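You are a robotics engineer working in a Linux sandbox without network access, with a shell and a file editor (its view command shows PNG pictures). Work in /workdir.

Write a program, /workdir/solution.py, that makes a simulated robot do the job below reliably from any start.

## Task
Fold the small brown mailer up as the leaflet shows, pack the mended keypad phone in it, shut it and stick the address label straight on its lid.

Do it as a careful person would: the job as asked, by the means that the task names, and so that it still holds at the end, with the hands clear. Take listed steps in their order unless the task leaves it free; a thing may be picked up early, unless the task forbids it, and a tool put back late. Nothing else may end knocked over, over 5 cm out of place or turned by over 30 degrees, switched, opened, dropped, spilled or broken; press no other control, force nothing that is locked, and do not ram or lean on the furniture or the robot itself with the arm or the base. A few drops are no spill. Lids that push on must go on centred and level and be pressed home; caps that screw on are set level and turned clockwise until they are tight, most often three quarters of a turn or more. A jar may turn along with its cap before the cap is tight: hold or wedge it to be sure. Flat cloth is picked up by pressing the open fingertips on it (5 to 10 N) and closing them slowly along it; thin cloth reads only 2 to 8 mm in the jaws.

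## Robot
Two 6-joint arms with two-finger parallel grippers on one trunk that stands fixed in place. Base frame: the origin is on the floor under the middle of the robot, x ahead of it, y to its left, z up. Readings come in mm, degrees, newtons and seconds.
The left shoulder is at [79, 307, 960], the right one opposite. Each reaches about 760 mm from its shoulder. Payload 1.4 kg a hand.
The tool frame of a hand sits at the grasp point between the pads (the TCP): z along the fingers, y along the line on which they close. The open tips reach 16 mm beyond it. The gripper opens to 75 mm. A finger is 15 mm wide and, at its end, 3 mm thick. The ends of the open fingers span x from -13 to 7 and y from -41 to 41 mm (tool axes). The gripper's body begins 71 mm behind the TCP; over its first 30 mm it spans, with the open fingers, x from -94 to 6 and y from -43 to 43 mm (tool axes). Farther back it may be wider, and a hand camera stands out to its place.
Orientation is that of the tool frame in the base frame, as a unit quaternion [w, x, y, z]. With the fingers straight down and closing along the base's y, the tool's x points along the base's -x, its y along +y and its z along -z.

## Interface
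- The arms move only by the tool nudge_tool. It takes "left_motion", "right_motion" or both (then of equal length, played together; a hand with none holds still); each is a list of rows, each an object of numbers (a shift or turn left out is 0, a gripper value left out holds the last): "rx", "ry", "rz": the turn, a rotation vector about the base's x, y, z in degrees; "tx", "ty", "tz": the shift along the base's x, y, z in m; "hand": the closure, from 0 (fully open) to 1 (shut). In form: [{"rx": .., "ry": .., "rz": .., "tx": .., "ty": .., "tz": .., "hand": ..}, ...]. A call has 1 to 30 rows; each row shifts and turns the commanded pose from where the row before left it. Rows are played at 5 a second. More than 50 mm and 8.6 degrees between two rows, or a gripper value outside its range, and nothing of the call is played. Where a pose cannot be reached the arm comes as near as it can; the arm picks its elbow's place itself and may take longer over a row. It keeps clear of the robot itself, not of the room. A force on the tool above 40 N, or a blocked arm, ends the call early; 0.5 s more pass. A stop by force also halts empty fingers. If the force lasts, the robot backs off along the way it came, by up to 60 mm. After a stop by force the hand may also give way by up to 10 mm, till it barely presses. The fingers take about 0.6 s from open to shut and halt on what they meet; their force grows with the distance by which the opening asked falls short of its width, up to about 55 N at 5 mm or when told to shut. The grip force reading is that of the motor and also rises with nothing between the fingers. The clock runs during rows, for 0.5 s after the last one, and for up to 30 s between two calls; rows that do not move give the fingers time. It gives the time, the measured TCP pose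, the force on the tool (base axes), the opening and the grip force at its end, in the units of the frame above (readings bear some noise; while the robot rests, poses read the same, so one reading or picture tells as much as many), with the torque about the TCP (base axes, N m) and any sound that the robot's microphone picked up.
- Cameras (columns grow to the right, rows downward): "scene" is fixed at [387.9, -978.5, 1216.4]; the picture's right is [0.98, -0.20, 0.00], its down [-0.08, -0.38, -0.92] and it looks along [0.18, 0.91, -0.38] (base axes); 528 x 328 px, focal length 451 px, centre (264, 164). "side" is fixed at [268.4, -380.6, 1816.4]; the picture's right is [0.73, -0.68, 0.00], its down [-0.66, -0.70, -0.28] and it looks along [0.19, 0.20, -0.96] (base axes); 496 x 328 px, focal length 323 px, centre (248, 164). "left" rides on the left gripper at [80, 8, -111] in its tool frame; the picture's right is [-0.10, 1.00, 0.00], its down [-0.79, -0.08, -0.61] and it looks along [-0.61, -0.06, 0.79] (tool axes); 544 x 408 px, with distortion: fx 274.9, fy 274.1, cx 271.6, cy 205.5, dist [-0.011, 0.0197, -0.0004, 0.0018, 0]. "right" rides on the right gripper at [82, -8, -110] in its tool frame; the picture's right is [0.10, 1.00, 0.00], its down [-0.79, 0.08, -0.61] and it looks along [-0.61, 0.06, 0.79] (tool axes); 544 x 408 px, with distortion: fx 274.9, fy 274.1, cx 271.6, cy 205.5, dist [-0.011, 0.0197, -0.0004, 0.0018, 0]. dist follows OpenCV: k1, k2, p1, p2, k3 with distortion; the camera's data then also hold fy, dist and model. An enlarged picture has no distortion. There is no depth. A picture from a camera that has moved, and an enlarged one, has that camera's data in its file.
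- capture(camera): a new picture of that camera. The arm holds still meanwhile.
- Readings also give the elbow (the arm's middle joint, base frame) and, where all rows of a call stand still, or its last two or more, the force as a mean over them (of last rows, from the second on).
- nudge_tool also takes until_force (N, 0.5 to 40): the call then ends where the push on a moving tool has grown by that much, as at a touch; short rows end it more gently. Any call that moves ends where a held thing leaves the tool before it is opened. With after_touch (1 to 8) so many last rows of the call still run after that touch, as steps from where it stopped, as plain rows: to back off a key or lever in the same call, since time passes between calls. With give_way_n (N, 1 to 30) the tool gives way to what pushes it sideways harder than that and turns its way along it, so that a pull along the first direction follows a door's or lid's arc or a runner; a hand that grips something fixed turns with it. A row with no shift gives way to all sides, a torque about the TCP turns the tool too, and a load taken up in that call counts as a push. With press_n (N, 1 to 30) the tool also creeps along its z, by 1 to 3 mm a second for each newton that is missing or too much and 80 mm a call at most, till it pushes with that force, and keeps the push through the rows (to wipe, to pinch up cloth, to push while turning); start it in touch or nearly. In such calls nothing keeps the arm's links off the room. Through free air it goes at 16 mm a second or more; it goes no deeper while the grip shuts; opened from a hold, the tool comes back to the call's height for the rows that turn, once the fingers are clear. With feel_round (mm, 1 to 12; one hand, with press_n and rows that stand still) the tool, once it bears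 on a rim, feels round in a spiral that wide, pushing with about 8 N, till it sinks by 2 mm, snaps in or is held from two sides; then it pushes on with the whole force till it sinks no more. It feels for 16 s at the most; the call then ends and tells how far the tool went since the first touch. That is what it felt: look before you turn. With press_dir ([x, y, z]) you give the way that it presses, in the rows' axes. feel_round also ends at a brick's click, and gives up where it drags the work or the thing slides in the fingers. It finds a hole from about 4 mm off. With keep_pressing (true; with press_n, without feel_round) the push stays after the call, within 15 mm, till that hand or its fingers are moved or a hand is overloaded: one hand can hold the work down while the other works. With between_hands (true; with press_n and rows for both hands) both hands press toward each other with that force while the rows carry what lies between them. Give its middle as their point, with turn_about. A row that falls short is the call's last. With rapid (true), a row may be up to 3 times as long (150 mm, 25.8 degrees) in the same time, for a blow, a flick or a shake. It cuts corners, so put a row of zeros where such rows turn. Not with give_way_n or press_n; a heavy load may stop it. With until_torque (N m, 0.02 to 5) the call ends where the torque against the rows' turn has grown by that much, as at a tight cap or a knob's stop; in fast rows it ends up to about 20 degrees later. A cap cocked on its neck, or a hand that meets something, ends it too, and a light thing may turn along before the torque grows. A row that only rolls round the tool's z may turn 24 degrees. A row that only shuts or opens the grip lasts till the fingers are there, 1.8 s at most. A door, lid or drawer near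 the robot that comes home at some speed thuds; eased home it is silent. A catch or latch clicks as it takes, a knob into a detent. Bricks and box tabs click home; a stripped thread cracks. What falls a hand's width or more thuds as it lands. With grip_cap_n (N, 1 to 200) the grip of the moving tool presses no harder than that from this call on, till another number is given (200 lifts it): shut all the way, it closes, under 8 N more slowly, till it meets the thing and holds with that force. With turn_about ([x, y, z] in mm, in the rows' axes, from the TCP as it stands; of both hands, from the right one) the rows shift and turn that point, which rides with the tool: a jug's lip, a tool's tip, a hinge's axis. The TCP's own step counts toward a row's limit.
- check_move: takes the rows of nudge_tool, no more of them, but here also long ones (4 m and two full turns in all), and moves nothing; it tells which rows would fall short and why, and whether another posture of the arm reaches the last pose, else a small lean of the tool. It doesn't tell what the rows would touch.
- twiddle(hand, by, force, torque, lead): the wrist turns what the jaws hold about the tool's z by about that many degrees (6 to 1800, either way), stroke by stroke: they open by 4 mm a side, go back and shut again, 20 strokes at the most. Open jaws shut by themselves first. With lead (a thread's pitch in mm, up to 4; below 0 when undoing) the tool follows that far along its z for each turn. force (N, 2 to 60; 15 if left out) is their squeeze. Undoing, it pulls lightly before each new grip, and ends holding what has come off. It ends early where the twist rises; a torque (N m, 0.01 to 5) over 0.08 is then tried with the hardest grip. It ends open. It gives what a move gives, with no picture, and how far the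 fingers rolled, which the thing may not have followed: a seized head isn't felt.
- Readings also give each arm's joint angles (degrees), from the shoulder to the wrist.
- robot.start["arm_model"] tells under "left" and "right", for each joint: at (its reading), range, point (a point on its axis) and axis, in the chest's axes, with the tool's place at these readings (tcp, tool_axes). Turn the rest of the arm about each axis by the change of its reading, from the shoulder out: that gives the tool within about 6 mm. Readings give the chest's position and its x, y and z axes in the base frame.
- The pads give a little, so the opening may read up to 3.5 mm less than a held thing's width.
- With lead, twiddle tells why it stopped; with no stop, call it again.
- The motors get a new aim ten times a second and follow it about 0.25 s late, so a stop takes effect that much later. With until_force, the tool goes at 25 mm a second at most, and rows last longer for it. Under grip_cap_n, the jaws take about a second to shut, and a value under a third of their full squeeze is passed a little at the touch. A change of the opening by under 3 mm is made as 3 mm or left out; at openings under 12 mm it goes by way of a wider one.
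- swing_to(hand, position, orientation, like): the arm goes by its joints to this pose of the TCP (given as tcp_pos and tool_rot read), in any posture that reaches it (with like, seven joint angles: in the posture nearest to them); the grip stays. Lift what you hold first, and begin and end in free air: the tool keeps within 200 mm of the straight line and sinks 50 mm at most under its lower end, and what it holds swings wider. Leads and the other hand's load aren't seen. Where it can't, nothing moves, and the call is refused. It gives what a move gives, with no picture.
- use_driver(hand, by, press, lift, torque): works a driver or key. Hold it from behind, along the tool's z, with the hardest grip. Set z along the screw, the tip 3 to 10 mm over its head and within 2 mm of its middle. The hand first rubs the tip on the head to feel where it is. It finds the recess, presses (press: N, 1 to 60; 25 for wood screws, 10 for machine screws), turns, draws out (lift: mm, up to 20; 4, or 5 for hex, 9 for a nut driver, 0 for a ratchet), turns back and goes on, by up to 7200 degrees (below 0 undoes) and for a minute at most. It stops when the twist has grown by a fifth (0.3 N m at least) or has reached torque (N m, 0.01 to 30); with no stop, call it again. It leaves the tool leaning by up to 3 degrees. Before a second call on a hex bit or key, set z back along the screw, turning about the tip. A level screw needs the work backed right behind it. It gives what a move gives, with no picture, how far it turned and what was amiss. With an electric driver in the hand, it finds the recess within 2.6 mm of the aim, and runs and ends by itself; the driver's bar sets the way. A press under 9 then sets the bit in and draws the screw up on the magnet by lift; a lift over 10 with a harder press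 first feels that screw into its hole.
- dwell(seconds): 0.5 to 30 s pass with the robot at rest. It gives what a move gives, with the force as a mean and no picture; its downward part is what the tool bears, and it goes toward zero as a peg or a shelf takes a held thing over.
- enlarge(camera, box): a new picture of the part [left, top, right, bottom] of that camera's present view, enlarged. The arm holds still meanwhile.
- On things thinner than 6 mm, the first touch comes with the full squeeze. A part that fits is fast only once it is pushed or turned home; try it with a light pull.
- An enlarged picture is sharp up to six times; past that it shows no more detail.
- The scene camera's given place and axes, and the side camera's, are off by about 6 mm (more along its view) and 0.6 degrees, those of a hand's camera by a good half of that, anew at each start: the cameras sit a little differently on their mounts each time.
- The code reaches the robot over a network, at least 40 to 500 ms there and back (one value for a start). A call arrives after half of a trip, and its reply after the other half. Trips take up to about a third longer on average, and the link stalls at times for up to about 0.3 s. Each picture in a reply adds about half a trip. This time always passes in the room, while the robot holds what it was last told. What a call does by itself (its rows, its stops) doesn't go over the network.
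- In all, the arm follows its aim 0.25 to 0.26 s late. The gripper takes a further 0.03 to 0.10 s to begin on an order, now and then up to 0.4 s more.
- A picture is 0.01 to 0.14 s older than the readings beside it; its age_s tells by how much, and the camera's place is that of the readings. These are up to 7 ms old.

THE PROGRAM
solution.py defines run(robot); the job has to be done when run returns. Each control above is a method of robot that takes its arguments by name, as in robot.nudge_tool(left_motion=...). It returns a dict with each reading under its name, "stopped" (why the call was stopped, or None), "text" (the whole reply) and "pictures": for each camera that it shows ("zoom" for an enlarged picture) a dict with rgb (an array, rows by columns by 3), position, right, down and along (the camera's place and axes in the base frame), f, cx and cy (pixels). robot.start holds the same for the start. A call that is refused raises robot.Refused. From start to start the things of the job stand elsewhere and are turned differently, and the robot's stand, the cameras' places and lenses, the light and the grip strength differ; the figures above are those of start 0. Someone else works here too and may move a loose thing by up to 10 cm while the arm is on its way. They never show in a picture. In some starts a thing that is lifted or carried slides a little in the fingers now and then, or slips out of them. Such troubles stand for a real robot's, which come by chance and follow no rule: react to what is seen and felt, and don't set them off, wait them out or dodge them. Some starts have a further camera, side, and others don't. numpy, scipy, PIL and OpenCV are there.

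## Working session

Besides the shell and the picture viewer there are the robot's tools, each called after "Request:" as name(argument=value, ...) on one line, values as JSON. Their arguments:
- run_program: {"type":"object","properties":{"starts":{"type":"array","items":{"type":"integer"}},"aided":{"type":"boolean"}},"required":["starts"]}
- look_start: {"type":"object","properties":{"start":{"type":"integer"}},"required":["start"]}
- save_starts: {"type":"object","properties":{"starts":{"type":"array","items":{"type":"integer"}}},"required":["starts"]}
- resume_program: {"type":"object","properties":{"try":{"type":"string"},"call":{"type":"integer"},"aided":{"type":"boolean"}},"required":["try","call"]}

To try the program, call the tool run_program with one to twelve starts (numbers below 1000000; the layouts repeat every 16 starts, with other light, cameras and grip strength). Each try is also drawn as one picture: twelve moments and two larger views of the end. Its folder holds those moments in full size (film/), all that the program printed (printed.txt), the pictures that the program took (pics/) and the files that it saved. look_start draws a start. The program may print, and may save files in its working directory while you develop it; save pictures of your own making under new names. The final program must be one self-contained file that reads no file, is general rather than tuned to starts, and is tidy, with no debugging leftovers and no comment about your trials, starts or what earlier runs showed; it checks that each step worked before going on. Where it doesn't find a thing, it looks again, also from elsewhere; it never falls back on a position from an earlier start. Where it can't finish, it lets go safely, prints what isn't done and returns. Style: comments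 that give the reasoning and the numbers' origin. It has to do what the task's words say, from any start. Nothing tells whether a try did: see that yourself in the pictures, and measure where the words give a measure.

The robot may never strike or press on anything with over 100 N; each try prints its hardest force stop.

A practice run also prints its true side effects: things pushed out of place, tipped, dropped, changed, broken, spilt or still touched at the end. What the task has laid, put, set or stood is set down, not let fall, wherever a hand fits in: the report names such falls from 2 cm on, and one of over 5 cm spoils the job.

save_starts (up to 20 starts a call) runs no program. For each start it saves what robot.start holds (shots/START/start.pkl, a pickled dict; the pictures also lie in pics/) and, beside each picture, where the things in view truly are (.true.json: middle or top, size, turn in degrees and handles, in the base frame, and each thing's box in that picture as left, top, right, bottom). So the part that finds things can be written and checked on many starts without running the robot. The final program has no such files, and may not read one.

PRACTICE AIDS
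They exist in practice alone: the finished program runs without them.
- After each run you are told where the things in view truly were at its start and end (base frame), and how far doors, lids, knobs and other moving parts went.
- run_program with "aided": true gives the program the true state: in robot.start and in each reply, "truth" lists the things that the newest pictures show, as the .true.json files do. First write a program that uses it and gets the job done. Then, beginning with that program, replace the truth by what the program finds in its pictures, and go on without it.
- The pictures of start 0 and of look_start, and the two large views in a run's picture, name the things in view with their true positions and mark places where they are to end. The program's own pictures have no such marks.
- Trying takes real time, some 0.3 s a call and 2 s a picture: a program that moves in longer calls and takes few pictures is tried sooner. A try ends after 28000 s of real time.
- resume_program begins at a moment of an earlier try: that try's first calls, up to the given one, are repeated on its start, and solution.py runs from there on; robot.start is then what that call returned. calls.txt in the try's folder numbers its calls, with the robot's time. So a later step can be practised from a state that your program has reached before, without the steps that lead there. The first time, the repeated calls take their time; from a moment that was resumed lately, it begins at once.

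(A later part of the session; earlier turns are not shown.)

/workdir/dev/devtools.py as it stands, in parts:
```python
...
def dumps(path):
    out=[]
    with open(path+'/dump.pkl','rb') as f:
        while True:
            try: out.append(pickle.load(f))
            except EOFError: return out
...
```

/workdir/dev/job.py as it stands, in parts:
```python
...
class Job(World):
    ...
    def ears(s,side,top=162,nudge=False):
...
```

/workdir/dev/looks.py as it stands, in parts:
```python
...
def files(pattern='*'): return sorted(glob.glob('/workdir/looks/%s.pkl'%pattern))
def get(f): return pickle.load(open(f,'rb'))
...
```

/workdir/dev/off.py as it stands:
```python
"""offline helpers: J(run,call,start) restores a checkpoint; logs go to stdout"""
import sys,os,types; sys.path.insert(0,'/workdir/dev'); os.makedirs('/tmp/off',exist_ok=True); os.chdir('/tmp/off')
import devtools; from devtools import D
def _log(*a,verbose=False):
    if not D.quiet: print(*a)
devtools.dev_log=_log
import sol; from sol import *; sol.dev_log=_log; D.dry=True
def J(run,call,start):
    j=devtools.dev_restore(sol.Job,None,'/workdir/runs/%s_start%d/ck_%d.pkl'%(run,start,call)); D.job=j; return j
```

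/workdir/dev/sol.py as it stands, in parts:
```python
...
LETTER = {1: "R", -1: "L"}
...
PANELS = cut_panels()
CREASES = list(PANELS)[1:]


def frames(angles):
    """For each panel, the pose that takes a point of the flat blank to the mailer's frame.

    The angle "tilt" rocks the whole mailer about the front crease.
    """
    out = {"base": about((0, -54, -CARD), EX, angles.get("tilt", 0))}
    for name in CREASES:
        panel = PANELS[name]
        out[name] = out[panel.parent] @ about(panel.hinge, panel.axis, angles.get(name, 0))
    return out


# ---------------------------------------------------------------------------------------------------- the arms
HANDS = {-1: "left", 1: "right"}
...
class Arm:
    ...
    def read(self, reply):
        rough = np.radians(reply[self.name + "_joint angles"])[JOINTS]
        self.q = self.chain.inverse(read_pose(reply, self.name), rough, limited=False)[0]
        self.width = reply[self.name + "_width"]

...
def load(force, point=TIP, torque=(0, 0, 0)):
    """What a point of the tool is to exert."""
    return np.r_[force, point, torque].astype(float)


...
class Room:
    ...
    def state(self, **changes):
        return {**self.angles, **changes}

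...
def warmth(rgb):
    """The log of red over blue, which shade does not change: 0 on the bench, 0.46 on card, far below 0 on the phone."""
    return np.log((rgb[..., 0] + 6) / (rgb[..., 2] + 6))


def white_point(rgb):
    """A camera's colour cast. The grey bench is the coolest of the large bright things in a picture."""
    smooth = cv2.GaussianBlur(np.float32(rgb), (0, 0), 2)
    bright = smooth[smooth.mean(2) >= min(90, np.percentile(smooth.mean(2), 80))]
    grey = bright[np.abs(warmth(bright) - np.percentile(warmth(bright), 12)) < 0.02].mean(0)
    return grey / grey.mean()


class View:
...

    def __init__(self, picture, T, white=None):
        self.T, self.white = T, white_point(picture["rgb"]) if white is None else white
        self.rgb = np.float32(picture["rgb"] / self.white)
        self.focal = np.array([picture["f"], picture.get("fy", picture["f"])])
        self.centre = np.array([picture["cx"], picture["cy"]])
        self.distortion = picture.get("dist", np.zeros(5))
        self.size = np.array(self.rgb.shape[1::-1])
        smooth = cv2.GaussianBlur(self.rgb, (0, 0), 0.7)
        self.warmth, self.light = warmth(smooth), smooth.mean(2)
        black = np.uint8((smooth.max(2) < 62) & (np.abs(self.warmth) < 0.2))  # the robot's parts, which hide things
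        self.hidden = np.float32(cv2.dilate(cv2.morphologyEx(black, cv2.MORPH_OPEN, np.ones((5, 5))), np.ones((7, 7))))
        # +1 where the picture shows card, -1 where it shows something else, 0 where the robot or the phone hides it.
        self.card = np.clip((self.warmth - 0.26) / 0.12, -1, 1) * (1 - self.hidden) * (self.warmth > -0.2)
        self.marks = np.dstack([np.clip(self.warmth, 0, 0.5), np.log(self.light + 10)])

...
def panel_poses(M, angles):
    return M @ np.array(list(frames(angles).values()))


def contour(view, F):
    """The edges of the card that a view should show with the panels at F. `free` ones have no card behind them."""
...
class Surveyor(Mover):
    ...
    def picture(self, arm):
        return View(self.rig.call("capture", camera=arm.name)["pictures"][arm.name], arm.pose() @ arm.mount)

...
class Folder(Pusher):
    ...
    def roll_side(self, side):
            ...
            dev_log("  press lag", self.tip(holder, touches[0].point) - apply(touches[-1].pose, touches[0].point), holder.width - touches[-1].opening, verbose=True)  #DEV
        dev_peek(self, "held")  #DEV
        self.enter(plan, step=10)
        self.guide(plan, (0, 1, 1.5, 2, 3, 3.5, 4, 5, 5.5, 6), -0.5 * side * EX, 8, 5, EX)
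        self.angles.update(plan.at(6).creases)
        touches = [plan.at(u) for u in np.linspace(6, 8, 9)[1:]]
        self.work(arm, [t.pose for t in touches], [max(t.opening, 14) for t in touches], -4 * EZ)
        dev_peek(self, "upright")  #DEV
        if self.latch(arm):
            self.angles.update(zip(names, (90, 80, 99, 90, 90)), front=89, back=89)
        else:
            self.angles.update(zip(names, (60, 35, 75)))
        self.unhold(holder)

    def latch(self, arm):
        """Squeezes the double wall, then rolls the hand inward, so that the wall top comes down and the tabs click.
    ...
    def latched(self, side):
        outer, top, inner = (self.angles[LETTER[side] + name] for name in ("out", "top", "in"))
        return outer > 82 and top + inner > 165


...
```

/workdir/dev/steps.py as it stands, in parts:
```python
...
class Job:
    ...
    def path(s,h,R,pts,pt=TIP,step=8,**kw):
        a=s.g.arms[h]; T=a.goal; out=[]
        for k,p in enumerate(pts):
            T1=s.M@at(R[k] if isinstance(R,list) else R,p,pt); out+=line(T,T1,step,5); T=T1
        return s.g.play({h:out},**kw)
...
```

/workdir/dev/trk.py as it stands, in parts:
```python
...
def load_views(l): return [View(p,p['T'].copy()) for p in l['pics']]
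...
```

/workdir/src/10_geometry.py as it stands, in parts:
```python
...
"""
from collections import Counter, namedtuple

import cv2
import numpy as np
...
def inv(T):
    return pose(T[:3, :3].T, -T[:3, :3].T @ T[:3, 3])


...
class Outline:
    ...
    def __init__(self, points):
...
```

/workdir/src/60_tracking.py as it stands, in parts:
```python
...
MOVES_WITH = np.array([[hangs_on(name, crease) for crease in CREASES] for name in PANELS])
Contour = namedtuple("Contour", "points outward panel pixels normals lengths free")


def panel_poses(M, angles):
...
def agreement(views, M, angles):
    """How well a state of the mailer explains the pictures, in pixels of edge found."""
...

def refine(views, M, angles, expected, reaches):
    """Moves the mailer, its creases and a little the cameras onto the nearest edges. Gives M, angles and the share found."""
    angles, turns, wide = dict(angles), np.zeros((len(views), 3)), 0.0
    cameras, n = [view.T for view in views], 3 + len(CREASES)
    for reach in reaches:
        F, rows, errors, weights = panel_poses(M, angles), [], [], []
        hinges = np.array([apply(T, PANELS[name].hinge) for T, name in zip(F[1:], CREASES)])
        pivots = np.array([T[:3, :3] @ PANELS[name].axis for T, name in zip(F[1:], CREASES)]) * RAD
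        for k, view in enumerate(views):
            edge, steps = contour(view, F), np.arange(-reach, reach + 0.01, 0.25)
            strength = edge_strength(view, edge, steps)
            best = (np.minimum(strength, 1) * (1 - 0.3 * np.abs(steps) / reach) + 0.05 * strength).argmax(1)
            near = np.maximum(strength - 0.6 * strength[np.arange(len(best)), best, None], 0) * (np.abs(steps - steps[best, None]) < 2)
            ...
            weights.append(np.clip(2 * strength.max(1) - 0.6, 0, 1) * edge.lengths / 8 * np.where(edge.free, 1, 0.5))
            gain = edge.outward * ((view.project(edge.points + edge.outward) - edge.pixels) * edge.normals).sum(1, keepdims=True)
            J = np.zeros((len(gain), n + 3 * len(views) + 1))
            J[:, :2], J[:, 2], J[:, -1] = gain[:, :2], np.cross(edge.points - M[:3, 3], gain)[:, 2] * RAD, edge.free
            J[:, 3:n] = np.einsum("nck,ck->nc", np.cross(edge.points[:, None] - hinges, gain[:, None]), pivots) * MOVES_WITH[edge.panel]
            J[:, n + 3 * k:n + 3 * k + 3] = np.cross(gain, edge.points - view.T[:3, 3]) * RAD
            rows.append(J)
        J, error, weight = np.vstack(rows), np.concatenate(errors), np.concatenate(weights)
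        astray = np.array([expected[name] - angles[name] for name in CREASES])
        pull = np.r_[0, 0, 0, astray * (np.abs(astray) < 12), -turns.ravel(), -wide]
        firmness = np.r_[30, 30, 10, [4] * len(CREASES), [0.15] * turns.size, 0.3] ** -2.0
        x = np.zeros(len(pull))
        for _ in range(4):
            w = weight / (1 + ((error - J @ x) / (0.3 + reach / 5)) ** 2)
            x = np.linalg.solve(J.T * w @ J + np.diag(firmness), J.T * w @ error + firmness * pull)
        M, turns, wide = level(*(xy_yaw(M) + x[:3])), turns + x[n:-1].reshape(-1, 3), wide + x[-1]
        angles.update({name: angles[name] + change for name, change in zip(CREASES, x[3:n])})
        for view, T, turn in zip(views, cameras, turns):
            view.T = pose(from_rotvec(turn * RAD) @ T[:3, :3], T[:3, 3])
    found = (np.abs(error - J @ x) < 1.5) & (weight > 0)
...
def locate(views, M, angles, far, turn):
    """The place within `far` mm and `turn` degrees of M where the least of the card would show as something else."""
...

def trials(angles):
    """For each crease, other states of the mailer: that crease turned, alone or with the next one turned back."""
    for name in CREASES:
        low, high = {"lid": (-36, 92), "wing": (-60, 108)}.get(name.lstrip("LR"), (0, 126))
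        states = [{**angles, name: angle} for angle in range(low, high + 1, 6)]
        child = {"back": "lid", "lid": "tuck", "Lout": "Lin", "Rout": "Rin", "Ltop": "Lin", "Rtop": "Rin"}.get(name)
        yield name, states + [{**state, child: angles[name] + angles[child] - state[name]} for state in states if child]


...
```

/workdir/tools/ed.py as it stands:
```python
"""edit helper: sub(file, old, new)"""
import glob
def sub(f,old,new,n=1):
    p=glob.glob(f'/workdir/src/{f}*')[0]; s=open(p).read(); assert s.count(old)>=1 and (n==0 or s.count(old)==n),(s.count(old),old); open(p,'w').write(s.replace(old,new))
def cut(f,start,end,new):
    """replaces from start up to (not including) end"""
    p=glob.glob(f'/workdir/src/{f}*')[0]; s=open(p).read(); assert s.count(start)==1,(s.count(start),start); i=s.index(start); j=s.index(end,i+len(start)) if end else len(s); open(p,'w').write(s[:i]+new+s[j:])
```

```bash
cd /workdir; cat dev/devtools.py; cat tools/build.py tools/go.sh tools/dry.sh; cat dev/fake.py; cat dev/trk_eval.py dev/trk.py dev/looks.py
```

```text
import numpy as np, glob, pickle, time, os, sys, traceback
np.set_printoptions(precision=1,suppress=True,linewidth=220)
class D: ck=0; calls=0; truth={}; t=0; t0=time.time(); c0=time.process_time(); dumps=[]; mod=None; dry=False; verbose=False; plans=[]; quiet=False
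class StopRun(Exception): pass
def dev_log(*a,verbose=False):
    if D.quiet: return
    if a and a[0]=='>>' and D.stop and D.stop(*a[1:]): raise StopRun
    if a[0]=='>>': a=(*a,'@%d'%D.ck)
    for n in ['verbose.txt']+['log.txt']*(not verbose):
        with open(n,'a') as f: print(*a,file=f)
SHORT={'right ':'R','left ':'L','front ':'f','back ':'b','inner wall':'in','outer wall':'out','wall top':'top','lid wing':'wing','tuck flap':'tuck','fwall':'front','bwall':'back'}
def short(n):
    n=n[19:]
    for k,v in SHORT.items(): n=n.replace(k,v)
    return n
def dev_call(rig,name,r):
    D.calls+=1; D.t=r.get('t',D.t)
    if name in('capture','enlarge'):
        for t in r.get('truth') or []: D.truth[t['name']]=dict(t,call=D.calls)
    else:
        note=[l for l in r.get('text','').split('\n') if l and not l.startswith(('t:','left_','right_','chest','stops so far')) and 'joints allow' not in l]
        if note and not D.dry: dev_log('  note#%d'%D.calls,' | '.join(note)[:300])
def true_state(age=4):
    A={};m=None
    for n,t in D.truth.items():
        if D.calls-t['call']>=age: continue
        if 'now' in t: A[short(n)]=t['now']
        if n=='small brown mailer': m=np.r_[t['centre'][:2],t['yaw']]
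    return m,A
def clock(): return '#%d t%.0f wall%.0f cpu%.0f'%(D.calls,D.t,time.time()-D.t0,time.process_time()-D.c0)
def dev_truth(job,tag):
    m,A=true_state(); M=job.M; e=np.array([M[0,3],M[1,3],np.degrees(np.arctan2(M[1,0],M[0,0]))])
    s=' '.join('%s=%d%s'%(k,round(v),'(%+d)'%round(v-A[k]) if k in A and abs(v-A[k])>=2.5 else '' if k in A or not A else '?') for k,v in job.angles.items() if abs(v)>=2.5 or abs(A.get(k,0))>=2.5)
    dev_log('[%s %s]'%(tag,clock()),e,'' if m is None else 'err %s'%((e-m+180)%360-180),s)
def plain(x):
    if type(x).__name__=='View': return dict(rgb=np.rint(x.rgb*x.white).astype(np.uint8),f=x.focal[0],fy=x.focal[1],cx=x.centre[0],cy=x.centre[1],dist=x.distortion,T=x.T)
    if isinstance(x,(list,tuple)): return [plain(v) for v in x]
    return x
def dev_dump(tag,*a):
    if D.dry: return
    with open('dump.pkl','ab') as f: pickle.dump((tag,D.calls,plain(a),dict(D.truth)),f)
def dev_plan(job,arm,x,gaps):
    w=sorted(gaps.items(),key=lambda kv:kv[1])[:3]; who=sys._getframe(2).f_code.co_name; D.plans.append((who,w[0][1],w[0][0],gaps['reach']))
    dev_log('  plan',who,arm.name,np.rint(x).astype(int),' '.join('%s %d'%(k,min(v,99)) for k,v in w),verbose=w[0][1]>-8)
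def dev_route(job,arm,T,w,other,spare):
    if spare<-3:
        g=job.gaps(arm,T,w,other=other); k=min(g,key=lambda k:g[k][0]); dev_log('  route',arm.name,k,int(g[k][0]),sys._getframe(3).f_code.co_name,verbose=spare>-10)
def dev_checkpoint(job,tag=''):
    if D.dry: return
    S={k:v for k,v in vars(job).items() if k not in('rig','arms')}
    arms={s:dict(vars(a),chain=vars(a.chain)) for s,a in job.arms.items()}
    pickle.dump((S,arms,D.calls),open('ck_%d.pkl'%D.calls,'wb')); D.ck=D.calls
def dev_restore(cls,robot,path):
    import types
    mod=sys.modules[cls.__module__] if cls.__module__ in sys.modules else None
    start=pickle.load(open('/workdir/shots/0/start.pkl','rb')); job=cls(types.SimpleNamespace(start=start)); job.rig.robot=robot
    S,arms,D.calls=pickle.load(open(path,'rb')); vars(job).update(S)
    for s,a in job.arms.items():
        vars(a.chain).update(arms[s].pop('chain',{})); vars(a).update(arms[s])
    return job
def dumps(path):
    out=[]
    with open(path+'/dump.pkl','rb') as f:
        while True:
            try: out.append(pickle.load(f))
            except EOFError: return out
D.peek=False; D.G=None; D.aided=True; D.stop=None
def _level(x,y,yaw):
    c,s=np.cos(np.radians(yaw)),np.sin(np.radians(yaw)); return np.array([[c,-s,0,x],[s,c,0,y],[0,0,1,743.],[0,0,0,1]])
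def dev_gauge(job):
    m,A=true_state(50)
    if m is not None: job.G=job.M@np.linalg.inv(_level(*m))
def zoom_box(job,name,half,z=40):
    p=job.fixed[name]; d=job.M[:3,3]+[0,0,z]-p['position']; c=np.array([d@p['right'],d@p['down']])/(d@p['along'])*p['f']+[p['cx'],p['cy']]; h=half*p['f']/(d@p['along'])
    H,W=p['shape'][:2]; return [int(max(0,c[0]-h*1.3)),int(max(0,c[1]-h)),int(min(W,c[0]+h*1.3)),int(min(H,c[1]+h))]
def fixed_cams(job):
    if not hasattr(job,'fixed'): job.fixed={n:dict({k:np.array(v) for k,v in p.items() if k in('position','right','down','along','f','cx','cy')},shape=p['rgb'].shape) for n,p in job.rig.robot.start['pictures'].items() if n in('scene','side')}
def state_text(A): return ' '.join('%s=%d'%(k,round(v)) for k,v in sorted(A.items()) if abs(v)>=2.5)
def dev_peek(job,tag):
    if not D.peek or D.dry: return
    fixed_cams(job); job.rig.call('enlarge',camera='scene',box=zoom_box(job,'scene',130)); m,A=true_state(1)
    dev_log('   ~',tag,'#%d'%D.calls,m,state_text(A))
def dev_look(job,views):
    fixed_cams(job); r=job.rig.call('enlarge',camera='scene',box=zoom_box(job,'scene',190,50))
    m,A=true_state(3); prior=(job.M.copy(),dict(job.angles)); ph=D.truth.get('mended keypad phone')
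    if m is not None: job.M=job.G@_level(*m)
    job.angles.update({k:v for k,v in A.items() if k in job.angles})
    dev_dump('look',views,prior,(job.M,dict(job.angles),list(A)),{k:v for k,v in r['pictures']['zoom'].items()},job.G)
    if ph and not job.packed and D.calls-ph['call']<3:
        P=job.G@_level(*ph['centre'][:2],ph['yaw']); P[2,3]=740; job.note_phone(P)
    M=job.M; dev_log('[%s]'%clock(),np.array([M[0,3],M[1,3],np.degrees(np.arctan2(M[1,0],M[0,0]))]).round(),state_text(job.angles),'' if len(A)==16 else 'unseen '+' '.join(k for k in job.angles if k not in A))
def dev_run(Job,robot,ck=None,first=None):
    try:
        if ck: job=dev_restore(Job,robot,glob.glob('/workdir/runs/%s_start*/ck_%d.pkl'%ck[:2] if len(ck)<3 else '/workdir/runs/%s_start%d/ck_%d.pkl'%(ck[0],ck[2],ck[1]))[0])
        else: job=Job(robot); job.survey(); job.park()
        D.job=job
        if first: first(job)
        job.finish()
    except StopRun: pass
    except Exception: dev_log(traceback.format_exc()[-900:])
    dev_log('END',clock())
def again(n,*a,most=2):
    "true when a step other than a pinch has been tried `most` times, or the mailer was slid 4 times for it"
    return (n!='pinch' and D.job.tries[n,a]>=most+(n=='raise_back')) or D.job.slides[n,a]>=4
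def dev_label(job,tag):
    if not D.peek or D.dry: return
    fixed_cams(job); M=job.M; a=job.arms[1]; job.M=a.pose()@np.array([[1,0,0,0],[0,1,0,0],[0,0,1,45],[0,0,0,1.]]); box=zoom_box(job,'scene',70,0); job.M=M
    job.rig.call('enlarge',camera='scene',box=box); t=D.truth.get('address label',{}); m,A=true_state(1)
    dev_log('   ~',tag,'#%d'%D.calls,m,'label',{k:v for k,v in t.items() if k in('centre','yaw','tilt')},t.get('call')==D.calls,a.width,verbose=False)
"""build.py [final] [main.py]: joins src/*.py into solution.py"""
import sys,glob,re
final='final' in sys.argv; extra=[a for a in sys.argv[1:] if a.endswith('.py')]
text=''.join(open(f).read() for f in sorted(glob.glob('/workdir/src/*.py')))
dev=text.replace('import cv2\n',"import sys; sys.path.insert(0,'/workdir/dev')\nfrom devtools import *\nimport cv2\n",1)
open('/workdir/dev/sol.py','w').write(dev)
if final: out=''.join(l for l in text.splitlines(True) if not l.rstrip().endswith('#DEV'))
else: out=dev+''.join('\n\n'+open(f).read() for f in extra)
compile(out,'solution.py','exec')
if 'only' not in sys.argv: open('/workdir/solution.py','w').write(out)
print(len(out.splitlines()),'lines')
#!/bin/bash
# go.sh 'setup code' [ck tuple] [first]
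cd /workdir; printf 'def run(robot):\n    %s\n    dev_run(Job,robot,%s,%s)\n' "${1:-pass}" "${2:-None}" "${3:-None}" > /tmp/extra.py; python3 tools/build.py /tmp/extra.py
#!/bin/bash
for S in "$@"; do ( mkdir -p /workdir/runs/dry_start$S; cd /workdir/runs/dry_start$S; python3 /workdir/dev/fake.py $S 2>&1 | tail -4 ) & [ $(jobs -r | wc -l) -ge 2 ] && wait -n; done; wait
for S in "$@"; do echo "S$S: $(grep -c '>>' /workdir/runs/dry_start$S/log.txt) steps, last $(grep '>>' /workdir/runs/dry_start$S/log.txt | tail -1)"; python3 /workdir/tools/log.py dry $S | grep 'station\|FAIL\|route' | sed 's/@0 //; s/plan [a-zA-Z_ ]*-[0-9]*;//g' | cut -c1-150 | head -${N:-8}; done
"""Dry run: a perfect robot, and a look that takes every step as done."""
import sys; sys.path.insert(0,'/workdir/dev')
from data import *
import sol
class Fake:
    class Refused(Exception): pass
    def __init__(s,S): s.start=start(S); s.w={'left':75.,'right':75.}; s.job=None; s.t=0; s.thing=3.; s.rows=0
    def reply(s):
        r={'stopped':None,'text':'heard: click','t':s.t}
        for a in s.job.arms.values():
            q=getattr(a,'goal_q',a.q); T=a.chain.forward(q); x,y,z,w=Rotation.from_matrix(T[:3,:3]).as_quat()
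            r.update({a.name+'_tcp_pos':T[:3,3],a.name+'_tool_rot':[w,x,y,z],a.name+'_joint angles':np.insert(np.degrees(q),2,0),a.name+'_width':s.w[a.name]})
        return r
    def nudge_tool(s,**k):
        names=[f.name for f in traceback.extract_stack()]
        for h in s.w:
            if h+'_motion' in k:
                rows=k[h+'_motion']; assert 1<=len(rows)<=30 and all(np.isfinite(list(r.values())).all() for r in rows); n=len(rows)
                s.w[h]=max(75*(1-rows[-1]['hand']),48 if 'carry_phone' in names else 66*(s.w[h]>70 and k.get('grip_cap_n')==6))
        s.t+=n*.2+.5; return s.reply()
    def dwell(s,seconds): s.t+=seconds; return s.reply()
    def swing_to(s,**k): return s.reply()
    def capture(s,camera): return {'pictures':{camera:s.start['pictures'][camera]}}
    def enlarge(s,camera,box): return {'pictures':{'zoom':s.start['pictures'][camera]}}
def dry(S,near=None):
    r=Fake(S); j=Job(r); r.job=j; th=things(S); D.dry=True; D.quiet=False
    j.M=tpose(th['small brown mailer']); P=tpose(th['mended keypad phone']); P[2,3]=740; j.note_phone(P); L=tpose(th['address label']); L[2,3]=815; j.note_label(L)
    j.near,j.left,*f=BENCH[S%16]; j.blocks["leaflet"]=(level(*f,740)@about((0,0,0),EX,60)@pose(None,(0,LEAFLET[1]/2,-40)),np.r_[LEAFLET/2,40])
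    for a in j.arms.values(): a.learn=lambda:None
    return j
BENCH={1:(262,300,700,-50,-90),2:(182,344,603,5,-104),3:(174,248,634,-89,-98),4:(290,396,722,-23,-94),5:(286,308,726,-1,-98),6:(326,352,774,47,-88),8:(330,404,810,7,-86),9:(270,448,686,93,-94),11:(282,392,734,65,-92),12:(278,348,718,62,-84),13:(226,400,670,83,-86),15:(278,392,742,-48,-100)}
sol.dev_look=lambda job,views: sol.dev_log('[%s]'%clock(),xy_yaw(job.M).round(),state_text(job.angles))
def _phone(*a):
    f=sys._getframe(1).f_locals
    return f['target'] if len(a)>1 else D.job.phone
sol.find_phone=_phone
sol.find_label=lambda *a: D.job.label
sol.fit_label=lambda v,m,x,*a: (np.array(x),1)
if __name__=='__main__':
    for f in ('log.txt','verbose.txt'): open(f,'w')
    D.job=j=dry(int(sys.argv[1])); j.park(); j.finish()
"""trk_eval.py pattern [stride]: tracker errors against the truth"""
exec(open('/workdir/dev/trk.py').read())
from multiprocessing import Pool
cv2.setNumThreads(1)
def one(f):
    l=get(f); V=load_views(l); t=time.process_time(); M,A,q=read_mailer(V,l['prior'][0],l['prior'][1])[:3]
    e={k:A[k]-l['A'][k] for k in l['seen'] if k in A}
    for s in 'LR':
        ks=[s+n for n in('out','top','in')]
        if all(k in e for k in ks): e[s+'flap']=sum(e[k] for k in ks)
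    return os.path.basename(f)[:-4],l['step'],xy_yaw(inv(l['M'])@M),e,q,time.process_time()-t,A,l['A'],xy_yaw(inv(l['M'])@l['prior'][0])
if __name__=='__main__':
    F=[f for p in sys.argv[1].split(',') for f in files(p)][::int(sys.argv[2]) if len(sys.argv)>2 else 1]
    with Pool(2) as P: R=P.map(one,F,4)
    import pickle; pickle.dump(R,open('/tmp/trk.pkl','wb'))
    E=np.array([r[2] for r in R]); print(len(R),'cpu %.1f'%np.mean([r[5] for r in R]),'M err median',np.median(E,0).round(2),'p90',np.percentile(np.abs(E),90,0).round(2),'share p5/50',np.percentile([r[4] for r in R],[5,50]).round(2).tolist())
    print(' '.join('%s %.1f/%.1f'%(k,np.median(v),np.percentile(np.abs(v),90)) for k in CREASES+['Lflap','Rflap'] for v in [[r[3][k] for r in R if k in r[3] and abs(r[7].get(k,9))>3]] if v))
    bad=[r for r in R if np.abs(r[2]).max()>4.5 or max(map(abs,r[3].values()),default=0)>11]; print(len(bad),'bad')
    for r in bad[:int(os.environ.get('N',25))]: print(r[0].replace('start',''),r[1],np.round(r[2]).astype(int),'q%.2f'%r[4],' '.join('%s=%d(%d)'%(k,r[6][k],r[7][k]) for k,v in r[3].items() if abs(v)>11 and k in r[6]),'' if np.abs(r[8]).max()<25 else 'moved %s'%np.round(r[8]))
exec(open('/workdir/dev/off.py').read())
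from looks import files,get
import time
def load_views(l): return [View(p,p['T'].copy()) for p in l['pics']]
def draw(views,M,A,rows=300):
    out=[]
    for v in views:
        im=cv2.resize(np.uint8(np.clip(v.rgb*1.2,0,255))[...,::-1],None,fx=2,fy=2,interpolation=cv2.INTER_CUBIC); e=contour(v,panel_poses(M,A))
        for p,f in zip(e.pixels,e.free): cv2.circle(im,(int(p[0]*2),int(p[1]*2)),1,(0,255,0) if f else (255,0,255),-1)
        out.append(im[:rows*2,200:900])
    return np.hstack(out)
"""cache of all dumped looks: list of dict(run,call,pics,prior,truth,seen)"""
import glob,pickle,os,re,numpy as np
def build():
    from devtools import dumps
    os.makedirs('/workdir/looks',exist_ok=True)
    for d in sorted(glob.glob('/workdir/runs/0[7-9][0-9]_start*')+glob.glob('/workdir/runs/1[0-9][0-9]_start*')):
        name=os.path.basename(d)
        if name<'071' or name.startswith('075') or not os.path.exists(d+'/dump.pkl') or glob.glob('/workdir/looks/%s_*'%name): continue
        steps=[(int(l.split('@')[1]),l[3:].split('@')[0].strip()) for l in open(d+'/log.txt') if l.startswith('>>')]
        for tag,call,a,truth in dumps(d):
            if tag!='look': continue
            views,prior,(M,A,seen)=a[:3]
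            step=[s for c,s in steps if c<call][-1:] or ['']
            pickle.dump(dict(run=name,call=call,step=step[0],pics=views,prior=prior,M=M,A=A,seen=seen,zoom=a[3],truth=truth,G=a[4]),open('/workdir/looks/%s_%04d.pkl'%(name,call),'wb'))
def files(pattern='*'): return sorted(glob.glob('/workdir/looks/%s.pkl'%pattern))
def get(f): return pickle.load(open(f,'rb'))
if __name__=='__main__': build(); print(len(files()))
```

```bash
cd /workdir; cat > /tmp/q.py <<'E'
import sys; sys.path.insert(0,'/workdir/dev')
from looks import *
import numpy as np
for f in files():
    l=get(f); A=l['A']; P=l['prior'][1]
    if l['step'].startswith('roll_side'):
        s='L' if '-1' in l['step'] else 'R'
        if not(P[s+'out']>85 and A[s+'out']>86 and A[s+'top']+A[s+'in']>170): print(f[15:-4],'roll',s,'exp',[round(P[s+k]) for k in('out','top','in')],[round(A[s+k]) for k in('out','top','in','fear','bear')],round(A['front']),round(A['back']))
    if l['step'].startswith(('shut','stick')): print(f[15:-4],l['step'][:5],[(round(A[k]) if k in l['seen'] else None) for k in('back','lid','tuck','Lwing','Rwing')])
    d=np.linalg.inv(l['M'])@l['prior'][0]
    if np.hypot(*d[:2,3])>35: print('   MOVED',f[15:-4],l['step'],d[:2,3].round(),round(np.degrees(np.arctan2(d[1,0],d[0,0]))))
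E
python3 /tmp/q.py; grep -h misfits runs/07[5-7]*/log.txt | head -8; ls runs | tail -3
```

```text
   MOVED 071_start11_0229 raise_back [12. 59.] -13
071_start11_0399 roll L exp [88, 66, 70] [60, 10, 53, 98, 95] 80 74
071_start11_0445 roll L exp [90, 78, 101] [96, 5, 102, 127, 104] 78 65
   MOVED 071_start11_0445 roll_side -1 [ 3. 62.] 47
071_start11_0455 roll L exp [96, 5, 102] [96, 5, 72, 98, 104] 74 68
   MOVED 071_start11_0455 roll_side -1 [-82.  -6.] 9
071_start11_0473 roll L exp [96, 5, 72] [96, 5, 72, 98, 104] 80 67
   MOVED 071_start11_0473 roll_side -1 [  85. -121.] 25
071_start11_0490 roll L exp [96, 5, 72] [96, 5, 71, 98, 104] 75 67
071_start11_0510 roll L exp [96, 5, 71] [96, 5, 71, 98, 104] 75 66
071_start11_0529 roll L exp [96, 5, 71] [96, 5, 71, 98, 104] 75 66
071_start11_0550 roll L exp [96, 5, 71] [96, 5, 71, 98, 104] 75 66
071_start11_0557 roll L exp [96, 5, 71] [96, 5, 71, 98, 104] 75 66
071_start11_0566 roll L exp [96, 5, 71] [96, 5, 71, 98, 104] 75 66
071_start11_0571 roll L exp [96, 5, 71] [96, 5, 71, 98, 104] 75 66
   MOVED 071_start11_0643 pinch Rin [42. 15.] 70
   MOVED 071_start11_0659 pinch Rin [53. 18.] 70
   MOVED 071_start11_0675 pinch Rin [57. 19.] 70
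   MOVED 071_start11_0721 lift_side 1 [56. 14.] 54
   MOVED 071_start11_0736 lift_side 1 [49. 30.] 51
   MOVED 071_start11_0751 lift_side 1 [39. 17.] 46
071_start11_0811 roll R exp [35, 1, 32] [35, 1, 32, 86, 85] 73 55
071_start11_0821 roll R exp [35, 1, 32] [35, 1, 32, 86, 85] 73 56
071_start11_0831 roll R exp [35, 1, 32] [35, 1, 32, 86, 85] 73 56
071_start11_0841 roll R exp [35, 1, 32] [35, 1, 32, 86, 85] 73 56
071_start11_0851 roll R exp [35, 1, 32] [35, 1, 32, 86, 85] 73 56
071_start11_0861 roll R exp [35, 1, 32] [35, 1, 32, 86, 85] 73 56
071_start11_0868 roll R exp [35, 1, 32] [35, 1, 32, 86, 85] 73 56
071_start11_0875 roll R exp [35, 1, 32] [35, 1, 32, 86, 85] 73 56
071_start11_0880 roll R exp [35, 1, 32] [35, 1, 32, 86, 85] 73 56
071_start11_0885 roll R exp [35, 1, 32] [35, 1, 32, 86, 85] 73 56
071_start11_0890 roll R exp [35, 1, 32] [35, 1, 32, 86, 85] 73 56
   MOVED 071_start5_0240 raise_back [-128.    1.] 44
   MOVED 071_start5_0255 raise_back [527. 412.] -83
   MOVED 071_start9_0241 raise_back [-2. 59.] -6
071_start9_0580 roll L exp [43, 1, 24] [42, 1, 24, 96, 82] 79 69
071_start9_0620 roll L exp [88, 66, 70] [58, 16, 49, 96, 92] 86 69
071_start9_0668 roll L exp [90, 78, 101] [58, 25, 73, 96, 92] 86 89
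071_start9_0716 roll L exp [90, 78, 101] [59, 35, 77, 90, 90] 86 89
071_start9_0726 roll L exp [59, 35, 77] [59, 35, 77, 90, 90] 86 89
071_start9_0738 roll L exp [59, 35, 77] [59, 35, 77, 90, 90] 86 89
071_start9_0750 roll L exp [59, 35, 77] [59, 35, 77, 90, 90] 86 89
071_start9_0762 roll L exp [59, 35, 77] [59, 35, 77, 90, 90] 86 89
071_start9_0772 roll L exp [59, 35, 77] [59, 35, 77, 90, 90] 86 89
071_start9_0781 roll L exp [59, 35, 77] [59, 35, 77, 90, 90] 86 89
071_start9_0786 roll L exp [59, 35, 77] [59, 35, 77, 90, 90] 86 89
071_start9_0939 roll R exp [0, 1, 23] [0, 1, 23, 91, 88] 86 89
071_start9_0944 roll R exp [0, 1, 23] [0, 1, 23, 91, 88] 86 89
071_start9_0949 roll R exp [0, 1, 23] [0, 1, 23, 91, 88] 86 89
071_start9_0958 roll R exp [0, 1, 23] [0, 1, 23, 91, 88] 86 89
071_start9_0963 roll R exp [0, 1, 23] [0, 1, 23, 91, 88] 86 89
   MOVED 072_start11_0060 pinch Lin [52. -2.] 25
072_start11_0487 roll L exp [90, 78, 101] [52, 35, 77, 84, 83] 84 89
072_start5_0427 roll L exp [88, 66, 70] [52, 37, 72, 82, 83] 84 82
072_start5_0473 roll L exp [90, 78, 101] [52, 18, 72, 82, 85] 84 89
074_start5_0459 roll R exp [42, 1, 21] [42, 1, 21, 86, 85] 90 89
074_start5_0609 shut_ [None, 91, None, 89, 89]
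   MOVED 076_start11_0060 pinch Lin [43. -1.] 23
076_start11_0461 roll L exp [90, 78, 101] [66, 2, 117, 86, 87] 84 89
   MOVED 076_start11_0461 roll_side -1 [-67. 107.] 58
076_start11_0476 roll L exp [66, 2, 117] [66, 2, 117, 86, 87] 84 89
   MOVED 076_start11_0476 roll_side -1 [116. 157.] -11
076_start11_0485 roll L exp [66, 2, 117] [66, 2, 117, 86, 87] 84 89
076_start11_0492 roll L exp [66, 2, 117] [66, 2, 117, 86, 87] 84 89
076_start11_0501 roll L exp [66, 2, 117] [66, 2, 117, 86, 87] 84 89
   MOVED 076_start2_0091 pinch Lin [100.   1.] 42
076_start4_0609 shut_ [None, 72, 101, 88, 88]
076_start4_0644 shut_ [None, 91, None, 89, 89]
076_start4_0682 stick [None, 70, 101, 88, 88]
076_start6_0619 shut_ [90, 11, 93, 83, 83]
   MOVED 076_start6_0619 shut_lid [88. 47.] -40
076_start6_0630 shut_ [90, 13, 75, 83, 83]
   MOVED 076_start6_0630 shut_lid [14. 50.] -31
076_start6_0642 shut_ [90, 15, 74, 83, 83]
   MOVED 076_start6_0642 shut_lid [20. 53.] -32
076_start6_0654 shut_ [90, 16, 74, 83, 83]
   MOVED 076_start6_0654 shut_lid [20. 53.] -32
076_start6_0666 shut_ [90, 17, 73, 83, 83]
   MOVED 076_start6_0666 shut_lid [21. 53.] -31
   MOVED 077_start17_0077 pinch Lin [ 72. -31.] 31
   MOVED 077_start17_0092 pinch Lin [ 43. -23.] 22
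077_start17_0544 roll R exp [60, 35, 75] [90, 78, 101, 90, 79] 92 92
077_start17_0663 shut_ [None, 72, 101, 88, 88]
077_start17_0706 shut_ [None, 91, None, 89, 89]
077_start17_0715 stick [None, 91, None, 89, 89]
077_start17_0724 stick [None, 91, None, 89, 89]
077_start21_0429 roll R exp [42, 1, 22] [42, 1, 22, 85, 82] 88 89
077_start21_0582 shut_ [None, 91, None, 89, 89]
077_start21_0619 stick [None, 91, 88, 89, 89]
077_start24_0633 shut_ [None, 91, None, 89, 89]
077_start24_0669 stick [None, 91, None, 89, 89]
077_start27_0590 shut_ [None, 91, None, 89, 89]
077_start27_0627 stick [None, 91, None, 89, 89]
077_start31_0495 roll R exp [60, 35, 75] [60, 58, 39, 85, 84] 88 92
077_start31_0506 roll R exp [60, 58, 39] [60, 58, 39, 85, 84] 89 92
   MOVED 077_start31_0559 pack [-53. 121.] -2
077_start31_0663 shut_ [None, 91, None, 89, 89]
077_start31_0700 stick [None, 91, 88, 89, 89]
  misfits [0.7 1.5 0.7 0.4 0.5 0.5 0.6 0.8 0.4 1.1 0.4 0.7 0.6 0.2]
  misfits [0.7 1.4 1.6 1.1 0.4 0.7 0.6 0.5 2.4 0.7 0.9 0.8 0.9 0.8]
  misfits [1.2 0.7 1.8 0.8 1.  0.6 0.7 1.1 0.7 0.9 0.7 0.3 1.2 0.2]
  misfits [0.9 1.1 0.8 0.2 0.4 0.2 0.2 0.5 0.5 0.8 0.2 0.6 0.2 0.3]
  misfits [0.3 0.2 0.9 0.9 0.4 0.4 0.9 0.8 0.4 0.4 0.3 0.2 0.3]
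  misfits [0.4 0.6 0.9 0.5 0.3 0.7 0.4 0.8 0.5 1.1 0.2 1.3 0.6 0.7]
  misfits [0.4 1.  1.1 0.4 0.8 1.3 0.4 0.8 0.5 0.6 0.8 0.7 0.7 0.7]
  misfits [0.5 0.5 0.5 0.6 0.8 0.2 0.8 0.7 0.4 1.2 1.1 1.2 1.2 0.9]
dry_start6
dry_start8
dry_start9
```

```bash
cd /workdir; cat > /tmp/q.py <<'E'
exec(open('/workdir/dev/trk.py').read())
for run in ('077_start17','077_start21','077_start24','077_start27','077_start31'):
    W=np.array([[warmth(v.white*150) for v in load_views(get(f))] for f in files(run+'*')])
    o=[[warmth(white_point(p['rgb'])*150) for p in a[0]] for tag,c,a,t in dumps('/workdir/runs/'+run) if tag=='overview2']
    print(run,(W.mean(0)*1000).round(),(W.std(0)*1000).round(),(np.abs(W-W.mean(0)).max(0)*1000).round(),(np.array(o)*1000).round())
E
python3 /tmp/q.py; grep -n "\.white" src/*.py | cut -c1-150
```

```text
077_start17 [50.  7.] [0. 1.] [1. 6.] [[49.  1. 51.  2.]]
077_start21 [35.  0.] [1. 1.] [2. 2.] [[32. -9. 41. -8.]]
077_start24 [-24. -79.] [0. 1.] [2. 7.] [[-26. -87. -25. -86.]]
077_start27 [ 5. 12.] [1. 1.] [3. 1.] [[ 6.  2. 10.  3.]]
077_start31 [-21.  66.] [0. 1.] [1. 4.] [[-24.  58. -18.  59.]]
src/50_views.py:21:        self.T, self.white = T, white_point(picture["rgb"]) if white is None else white
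src/50_views.py:22:        self.rgb = np.float32(picture["rgb"] / self.white)
src/70_survey.py:75:        self.white = {side: view.white for side, view in zip(self.arms, views)}
```

```bash
cd /workdir; cat > /tmp/e.py <<'E'
import sys; sys.path.insert(0,'/workdir/tools')
from ed import *
sub('50','''    def __init__(self, picture, T, white=None):
        self.T, self.white = T, white_point(picture["rgb"]) if white is None else white
''','''    def __init__(self, picture, T):
        self.T, self.white = T, white_point(picture["rgb"])
''')
sub('70','''        self.white = {side: view.white for side, view in zip(self.arms, views)}
''','')
sub('20','''CREASES = list(PANELS)[1:]
''','''CREASES = list(PANELS)[1:]


def side_creases(side, *angles):
    """Names the angles of a side's outer wall, wall top, inner wall and two ears."""
    return {LETTER[side] + name: angle for name, angle in zip(("out", "top", "in", "fear", "bear"), angles)}


LATCHED = {side: {**side_creases(side, 90, 80, 99, 88, 88), "front": 89, "back": 89} for side in LETTER}
SPRUNG = {side: side_creases(side, 60, 35, 75) for side in LETTER}  # rolled over, but the tabs have not caught


def latched(angles, side):
    outer, top, inner = (angles[LETTER[side] + name] for name in ("out", "top", "in"))
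    return outer > 82 and top + inner > 165
''')
sub('80','''        if self.latch(arm):
            self.angles.update(zip(names, (90, 80, 99, 90, 90)), front=89, back=89)
        else:
            self.angles.update(zip(names, (60, 35, 75)))
''','''        self.angles.update((LATCHED if self.latch(arm) else SPRUNG)[side])
''')
sub('80','''        outer, top, inner = (self.angles[LETTER[side] + name] for name in ("out", "top", "in"))
        return outer > 82 and top + inner > 165
''','''        return latched(self.angles, side)
''')
sub('60','''        firmness = np.r_[30, 30, 10, [4] * len(CREASES), [0.15] * turns.size, 0.3] ** -2.0
''','''        firmness = np.r_[30, 30, 10, [0.01 if name in unseen else 4 for name in CREASES], [0.15] * turns.size, 0.3] ** -2.0
''')
sub('60','''    cameras, n = [view.T for view in views], 3 + len(CREASES)
''','''    cameras, n, unseen = [view.T for view in views], 3 + len(CREASES), boxed_in(angles)
''')
sub('60','''        astray = np.array([expected[name] - angles[name] for name in CREASES])
''','''        astray = np.array([(expected[name] - angles[name]) * (name not in unseen) for name in CREASES])
''')
sub('60','''def refine(views''','''def boxed_in(angles):
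    """The creases that lie inside a latched wall or the shut box. They cannot move, and pictures would only mislead."""
    names = [LETTER[side] + name for side in LETTER if latched(angles, side) for name in ("top", "in", "fear", "bear")]
    return names + ["tuck", "Lwing", "Rwing"] * int(angles["lid"] + angles["back"] > 170)


def refine(views''')
cut('60','def trials(','ZZZZ','') if 0 else None
s=open('/workdir/src/60_tracking.py').read(); s=s[:s.index('def trials(')]+'''def trials(angles, name):
    """Other states of the mailer: a crease turned, alone or with the next one turned back; or a whole side changed."""
    low, high = {"lid": (-36, 92), "wing": (-60, 108)}.get(name.lstrip("LR"), (0, 126))
    states = [{**angles, name: angle} for angle in range(low, high + 1, 6)]
    child = {"back": "lid", "lid": "tuck", "Lout": "Lin", "Rout": "Rin", "Ltop": "Lin", "Rtop": "Rin"}.get(name)
    states += [{**state, child: angles[name] + angles[child] - state[name]} for state in states if child]
    for side, letter in LETTER.items():
        if name == letter + "out" and min(angles[letter + "fear"], angles[letter + "bear"]) > 60:
            states = states * (not latched(angles, side)) + [{**angles, **LATCHED[side]}, {**angles, **SPRUNG[side]}]
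    return states * (name not in boxed_in(angles))


def read_mailer(views, M, expected, far, turn):
    """The mailer's place and creases, and the share of its outline that the pictures bear out."""
    def merit(angles):  # a crease leaves what is expected of it only for 30 pixels of edge, so hidden ones stay
        return agreement(views, M, angles) - sum(min(2 * abs(angles[name] - expected[name]), 30) for name in CREASES)

    views = [copy(view) for view in views]
    M, angles, share = refine(views, locate(views, M, expected, far, turn), expected, expected, (9, 7, 5, 3))
    for _ in range(3):
        before = angles
        for name in CREASES:
            angles = max([angles] + trials(angles, name), key=merit)
        if angles is before:
            break
        M, angles, share = refine(views, M, angles, expected, (7, 5, 3))
    return Reading(*refine(views, M, angles, expected, (3, 2.5, 2)))
'''
s=s.replace('''lengths free")
''','''lengths free")
Reading = namedtuple("Reading", "M angles share")
''')
open('/workdir/src/60_tracking.py','w').write(s)
sub('10','from collections import Counter, namedtuple\n','from collections import Counter, namedtuple\nfrom copy import copy\n')
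E
python3 /tmp/e.py; python3 tools/build.py only
sed -i 's/M,A,q=read_mailer(V,l\[.prior.\]\[0\],l\[.prior.\]\[1\])\[:3\]/M,A,q=both(V,*l["prior"])/' dev/trk_eval.py
cat >> dev/trk.py <<'E'
def both(V,M,A):
    r=read_mailer(V,M,A,50,24)
    if r.share<0.85: r=max(r,read_mailer(V,M,A,140,72),key=lambda r:r.share)
    return r
E
OMP_NUM_THREADS=1 N=40 timeout 570 python3 dev/trk_eval.py '077*' 1
```

```text
2391 lines
151 cpu 4.6 M err median [ 0.2 -0.8 -0.2] p90 [1.3 1.9 0.7] share p5/50 [0.95, 0.99]
front -0.4/1.4 back -0.8/2.2 lid -7.5/10.1 tuck 1.5/10.2 Rfear -0.0/2.3 Rbear 0.3/1.4 Rout -0.1/1.5 Rtop 0.0/0.2 Rin 0.0/2.6 Rwing -3.8/4.8 Lfear -0.0/1.4 Lbear -0.8/1.3 Lout 0.1/1.8 Ltop 0.0/0.7 Lin 0.0/1.9 Lwing -0.4/4.2 Lflap 0.3/1.2 Rflap 0.5/1.4
3 bad
077_17_0544 roll_side 1 [ 0 -1  0] q0.98 Rin=126(101) Rtop=59(77) 
077_17_0663 shut_lid [-1  0  0] q0.96 Rwing=101(87) tuck=131(101) Lwing=102(87) Ltop=77(93) Lin=101(85) 
077_31_0495 roll_side 1 [1 2 0] q0.98 Rtop=28(57) Rin=67(39) 
```

```bash
cd /workdir; cat > /tmp/q.py <<'E'
import pickle
R=pickle.load(open('/tmp/trk.pkl','rb'))
for r in R:
    if abs(r[7]['lid'])>3 or r[1].startswith(('fold_w','fold_t')): print(r[0][4:],r[1],' '.join('%s=%.0f(%.0f%s)'%(k,r[6][k],r[7][k],'' if k in r[3] else '?') for k in('back','lid','tuck','Lwing','Rwing','front')),'q%.2f'%r[4],r[2].round())
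E
python3 /tmp/q.py
```

```text
start17_0579 fold_wing 1 back=91(92?) lid=1(1) tuck=-0(0) Lwing=1(1) Rwing=80(85) front=88(92?) q0.99 [-0. -0.  0.]
start17_0597 fold_wing -1 back=91(92?) lid=0(1) tuck=-0(0) Lwing=79(80) Rwing=80(85) front=90(92?) q0.98 [-0. -1. -0.]
start17_0615 fold_tuck back=91(92?) lid=-2(-0) tuck=54(52) Lwing=78(80) Rwing=80(84) front=90(92?) q0.99 [-1. -1.  0.]
start17_0663 shut_lid back=92(92?) lid=71(72) tuck=131(101) Lwing=103(88) Rwing=101(88) front=86(92?) q0.96 [-1.  0.  0.]
start17_0706 shut_lid back=93(92?) lid=82(91) tuck=89(90?) Lwing=88(89) Rwing=88(89) front=89(89) q1.00 [-1.  1.  1.]
start17_0715 stick_label back=94(92?) lid=81(91) tuck=90(90?) Lwing=89(89) Rwing=89(89) front=88(89) q0.99 [-0.  1.  0.]
start17_0724 stick_label back=94(92?) lid=81(91) tuck=90(90?) Lwing=89(89) Rwing=89(89) front=88(89) q0.99 [0. 1. 0.]
start21_0507 fold_wing 1 back=89(89?) lid=-1(-1) tuck=-1(-0) Lwing=1(1) Rwing=80(84) front=88(89?) q0.98 [-0. -2. -0.]
start21_0525 fold_wing -1 back=89(89?) lid=-2(-1) tuck=-0(-0) Lwing=83(85) Rwing=80(84) front=88(90) q0.99 [ 0. -2. -1.]
start21_0543 fold_tuck back=90(89?) lid=-5(-4) tuck=57(55) Lwing=83(84) Rwing=80(84) front=89(90) q0.94 [ 0. -2. -0.]
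start21_0582 shut_lid back=93(89?) lid=85(91) tuck=89(90?) Lwing=84(89) Rwing=84(89) front=89(89) q1.00 [ 1.  0. -0.]
start21_0619 stick_label back=93(89?) lid=82(91) tuck=90(88) Lwing=89(89) Rwing=89(89) front=89(89) q1.00 [ 0. -1. -0.]
start24_0535 fold_wing 1 back=88(89?) lid=1(-1) tuck=-1(0) Lwing=2(1) Rwing=0(0) front=88(89?) q1.00 [ 0. -1. -0.]
start24_0553 fold_wing 1 back=89(89?) lid=-1(-1) tuck=-2(-1) Lwing=1(1) Rwing=83(86) front=89(89?) q0.99 [ 0. -1. -0.]
start24_0571 fold_wing -1 back=90(89?) lid=-1(-1) tuck=-1(-1) Lwing=84(84) Rwing=81(86) front=89(89?) q1.00 [ 1. -1. -0.]
start24_0589 fold_tuck back=90(89?) lid=0(1) tuck=53(53) Lwing=85(84) Rwing=81(86) front=90(89?) q0.99 [ 1. -0. -0.]
start24_0633 shut_lid back=94(89?) lid=84(91) tuck=91(90?) Lwing=84(89) Rwing=85(89) front=89(89?) q1.00 [ 1. -1. -0.]
start24_0669 stick_label back=94(89?) lid=84(91) tuck=90(90?) Lwing=89(89) Rwing=89(89) front=89(89) q1.00 [ 1. -0. -0.]
start27_0515 fold_wing 1 back=89(89?) lid=-1(-2) tuck=-0(0) Lwing=1(1) Rwing=82(84) front=90(89?) q0.98 [-1. -0. -0.]
start27_0533 fold_wing -1 back=90(89?) lid=-1(-2) tuck=-0(0) Lwing=83(85) Rwing=82(83) front=90(89?) q0.97 [-2. -0.  0.]
start27_0551 fold_tuck back=90(89?) lid=-3(-3) tuck=55(54) Lwing=83(85) Rwing=80(84) front=90(89?) q0.99 [-1. -1. -0.]
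start27_0590 shut_lid back=93(89?) lid=81(91) tuck=89(90?) Lwing=85(89) Rwing=84(89) front=88(89) q1.00 [-1. -1.  0.]
start27_0627 stick_label back=93(89?) lid=81(91) tuck=90(90?) Lwing=89(89) Rwing=89(89) front=88(89) q1.00 [-1. -0.  1.]
start31_0570 fold_wing 1 back=89(91?) lid=3(1) tuck=-2(0) Lwing=0(1) Rwing=-1(-1) front=89(91?) q0.98 [ 2. -0. -1.]
start31_0588 fold_wing 1 back=90(91?) lid=1(1) tuck=-1(0) Lwing=0(1) Rwing=79(83) front=89(91?) q0.98 [ 1. -0. -1.]
start31_0606 fold_wing -1 back=90(91?) lid=1(1) tuck=-1(0) Lwing=87(86) Rwing=79(83) front=89(91?) q0.99 [ 1. -1. -1.]
start31_0624 fold_tuck back=90(91?) lid=0(1) tuck=55(53) Lwing=88(86) Rwing=79(83) front=89(90) q1.00 [ 1. -1. -0.]
start31_0663 shut_lid back=92(91?) lid=83(91) tuck=89(90?) Lwing=85(89) Rwing=83(89) front=88(89) q1.00 [ 2.  0. -0.]
start31_0700 stick_label back=94(91?) lid=85(91) tuck=90(88) Lwing=89(89) Rwing=89(89) front=89(89) q0.98 [ 2.  0. -0.]
```

```bash
cd /workdir; cat > /tmp/q.py <<'E'
exec(open('/workdir/dev/trk.py').read())
rows=[]
def crop(V,M,A):
    out=[]
    for v in V:
        k=3; im=cv2.resize(np.uint8(np.clip(v.rgb*1.2,0,255))[...,::-1],None,fx=k,fy=k,interpolation=cv2.INTER_CUBIC); e=contour(v,panel_poses(M,A))
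        for p,f in zip(e.pixels,e.free): cv2.circle(im,(int(p[0]*k),int(p[1]*k)),1,(0,255,0) if f else (255,0,255),-1)
        c=(e.pixels.min(0)+e.pixels.max(0))/2*k; x,y=int(c[0]-320),max(0,int(c[1]-290)); out.append(im[y:y+580,x:x+640])
    return np.hstack(out)
for n in sys.argv[1:]:
    l=get(files(n)[0]); V=load_views(l); r=both(V,*l['prior']); refine(V,r.M,r.angles,r.angles,(3,2)); rows.append(crop(V,r.M,r.angles))
cv2.imwrite('/workdir/view/a.png',np.vstack(rows))
E
cp /tmp/q.py dev/trk_show.py; python3 dev/trk_show.py 077_start27_0590 077_start27_0533
```

```text
(no output)
```

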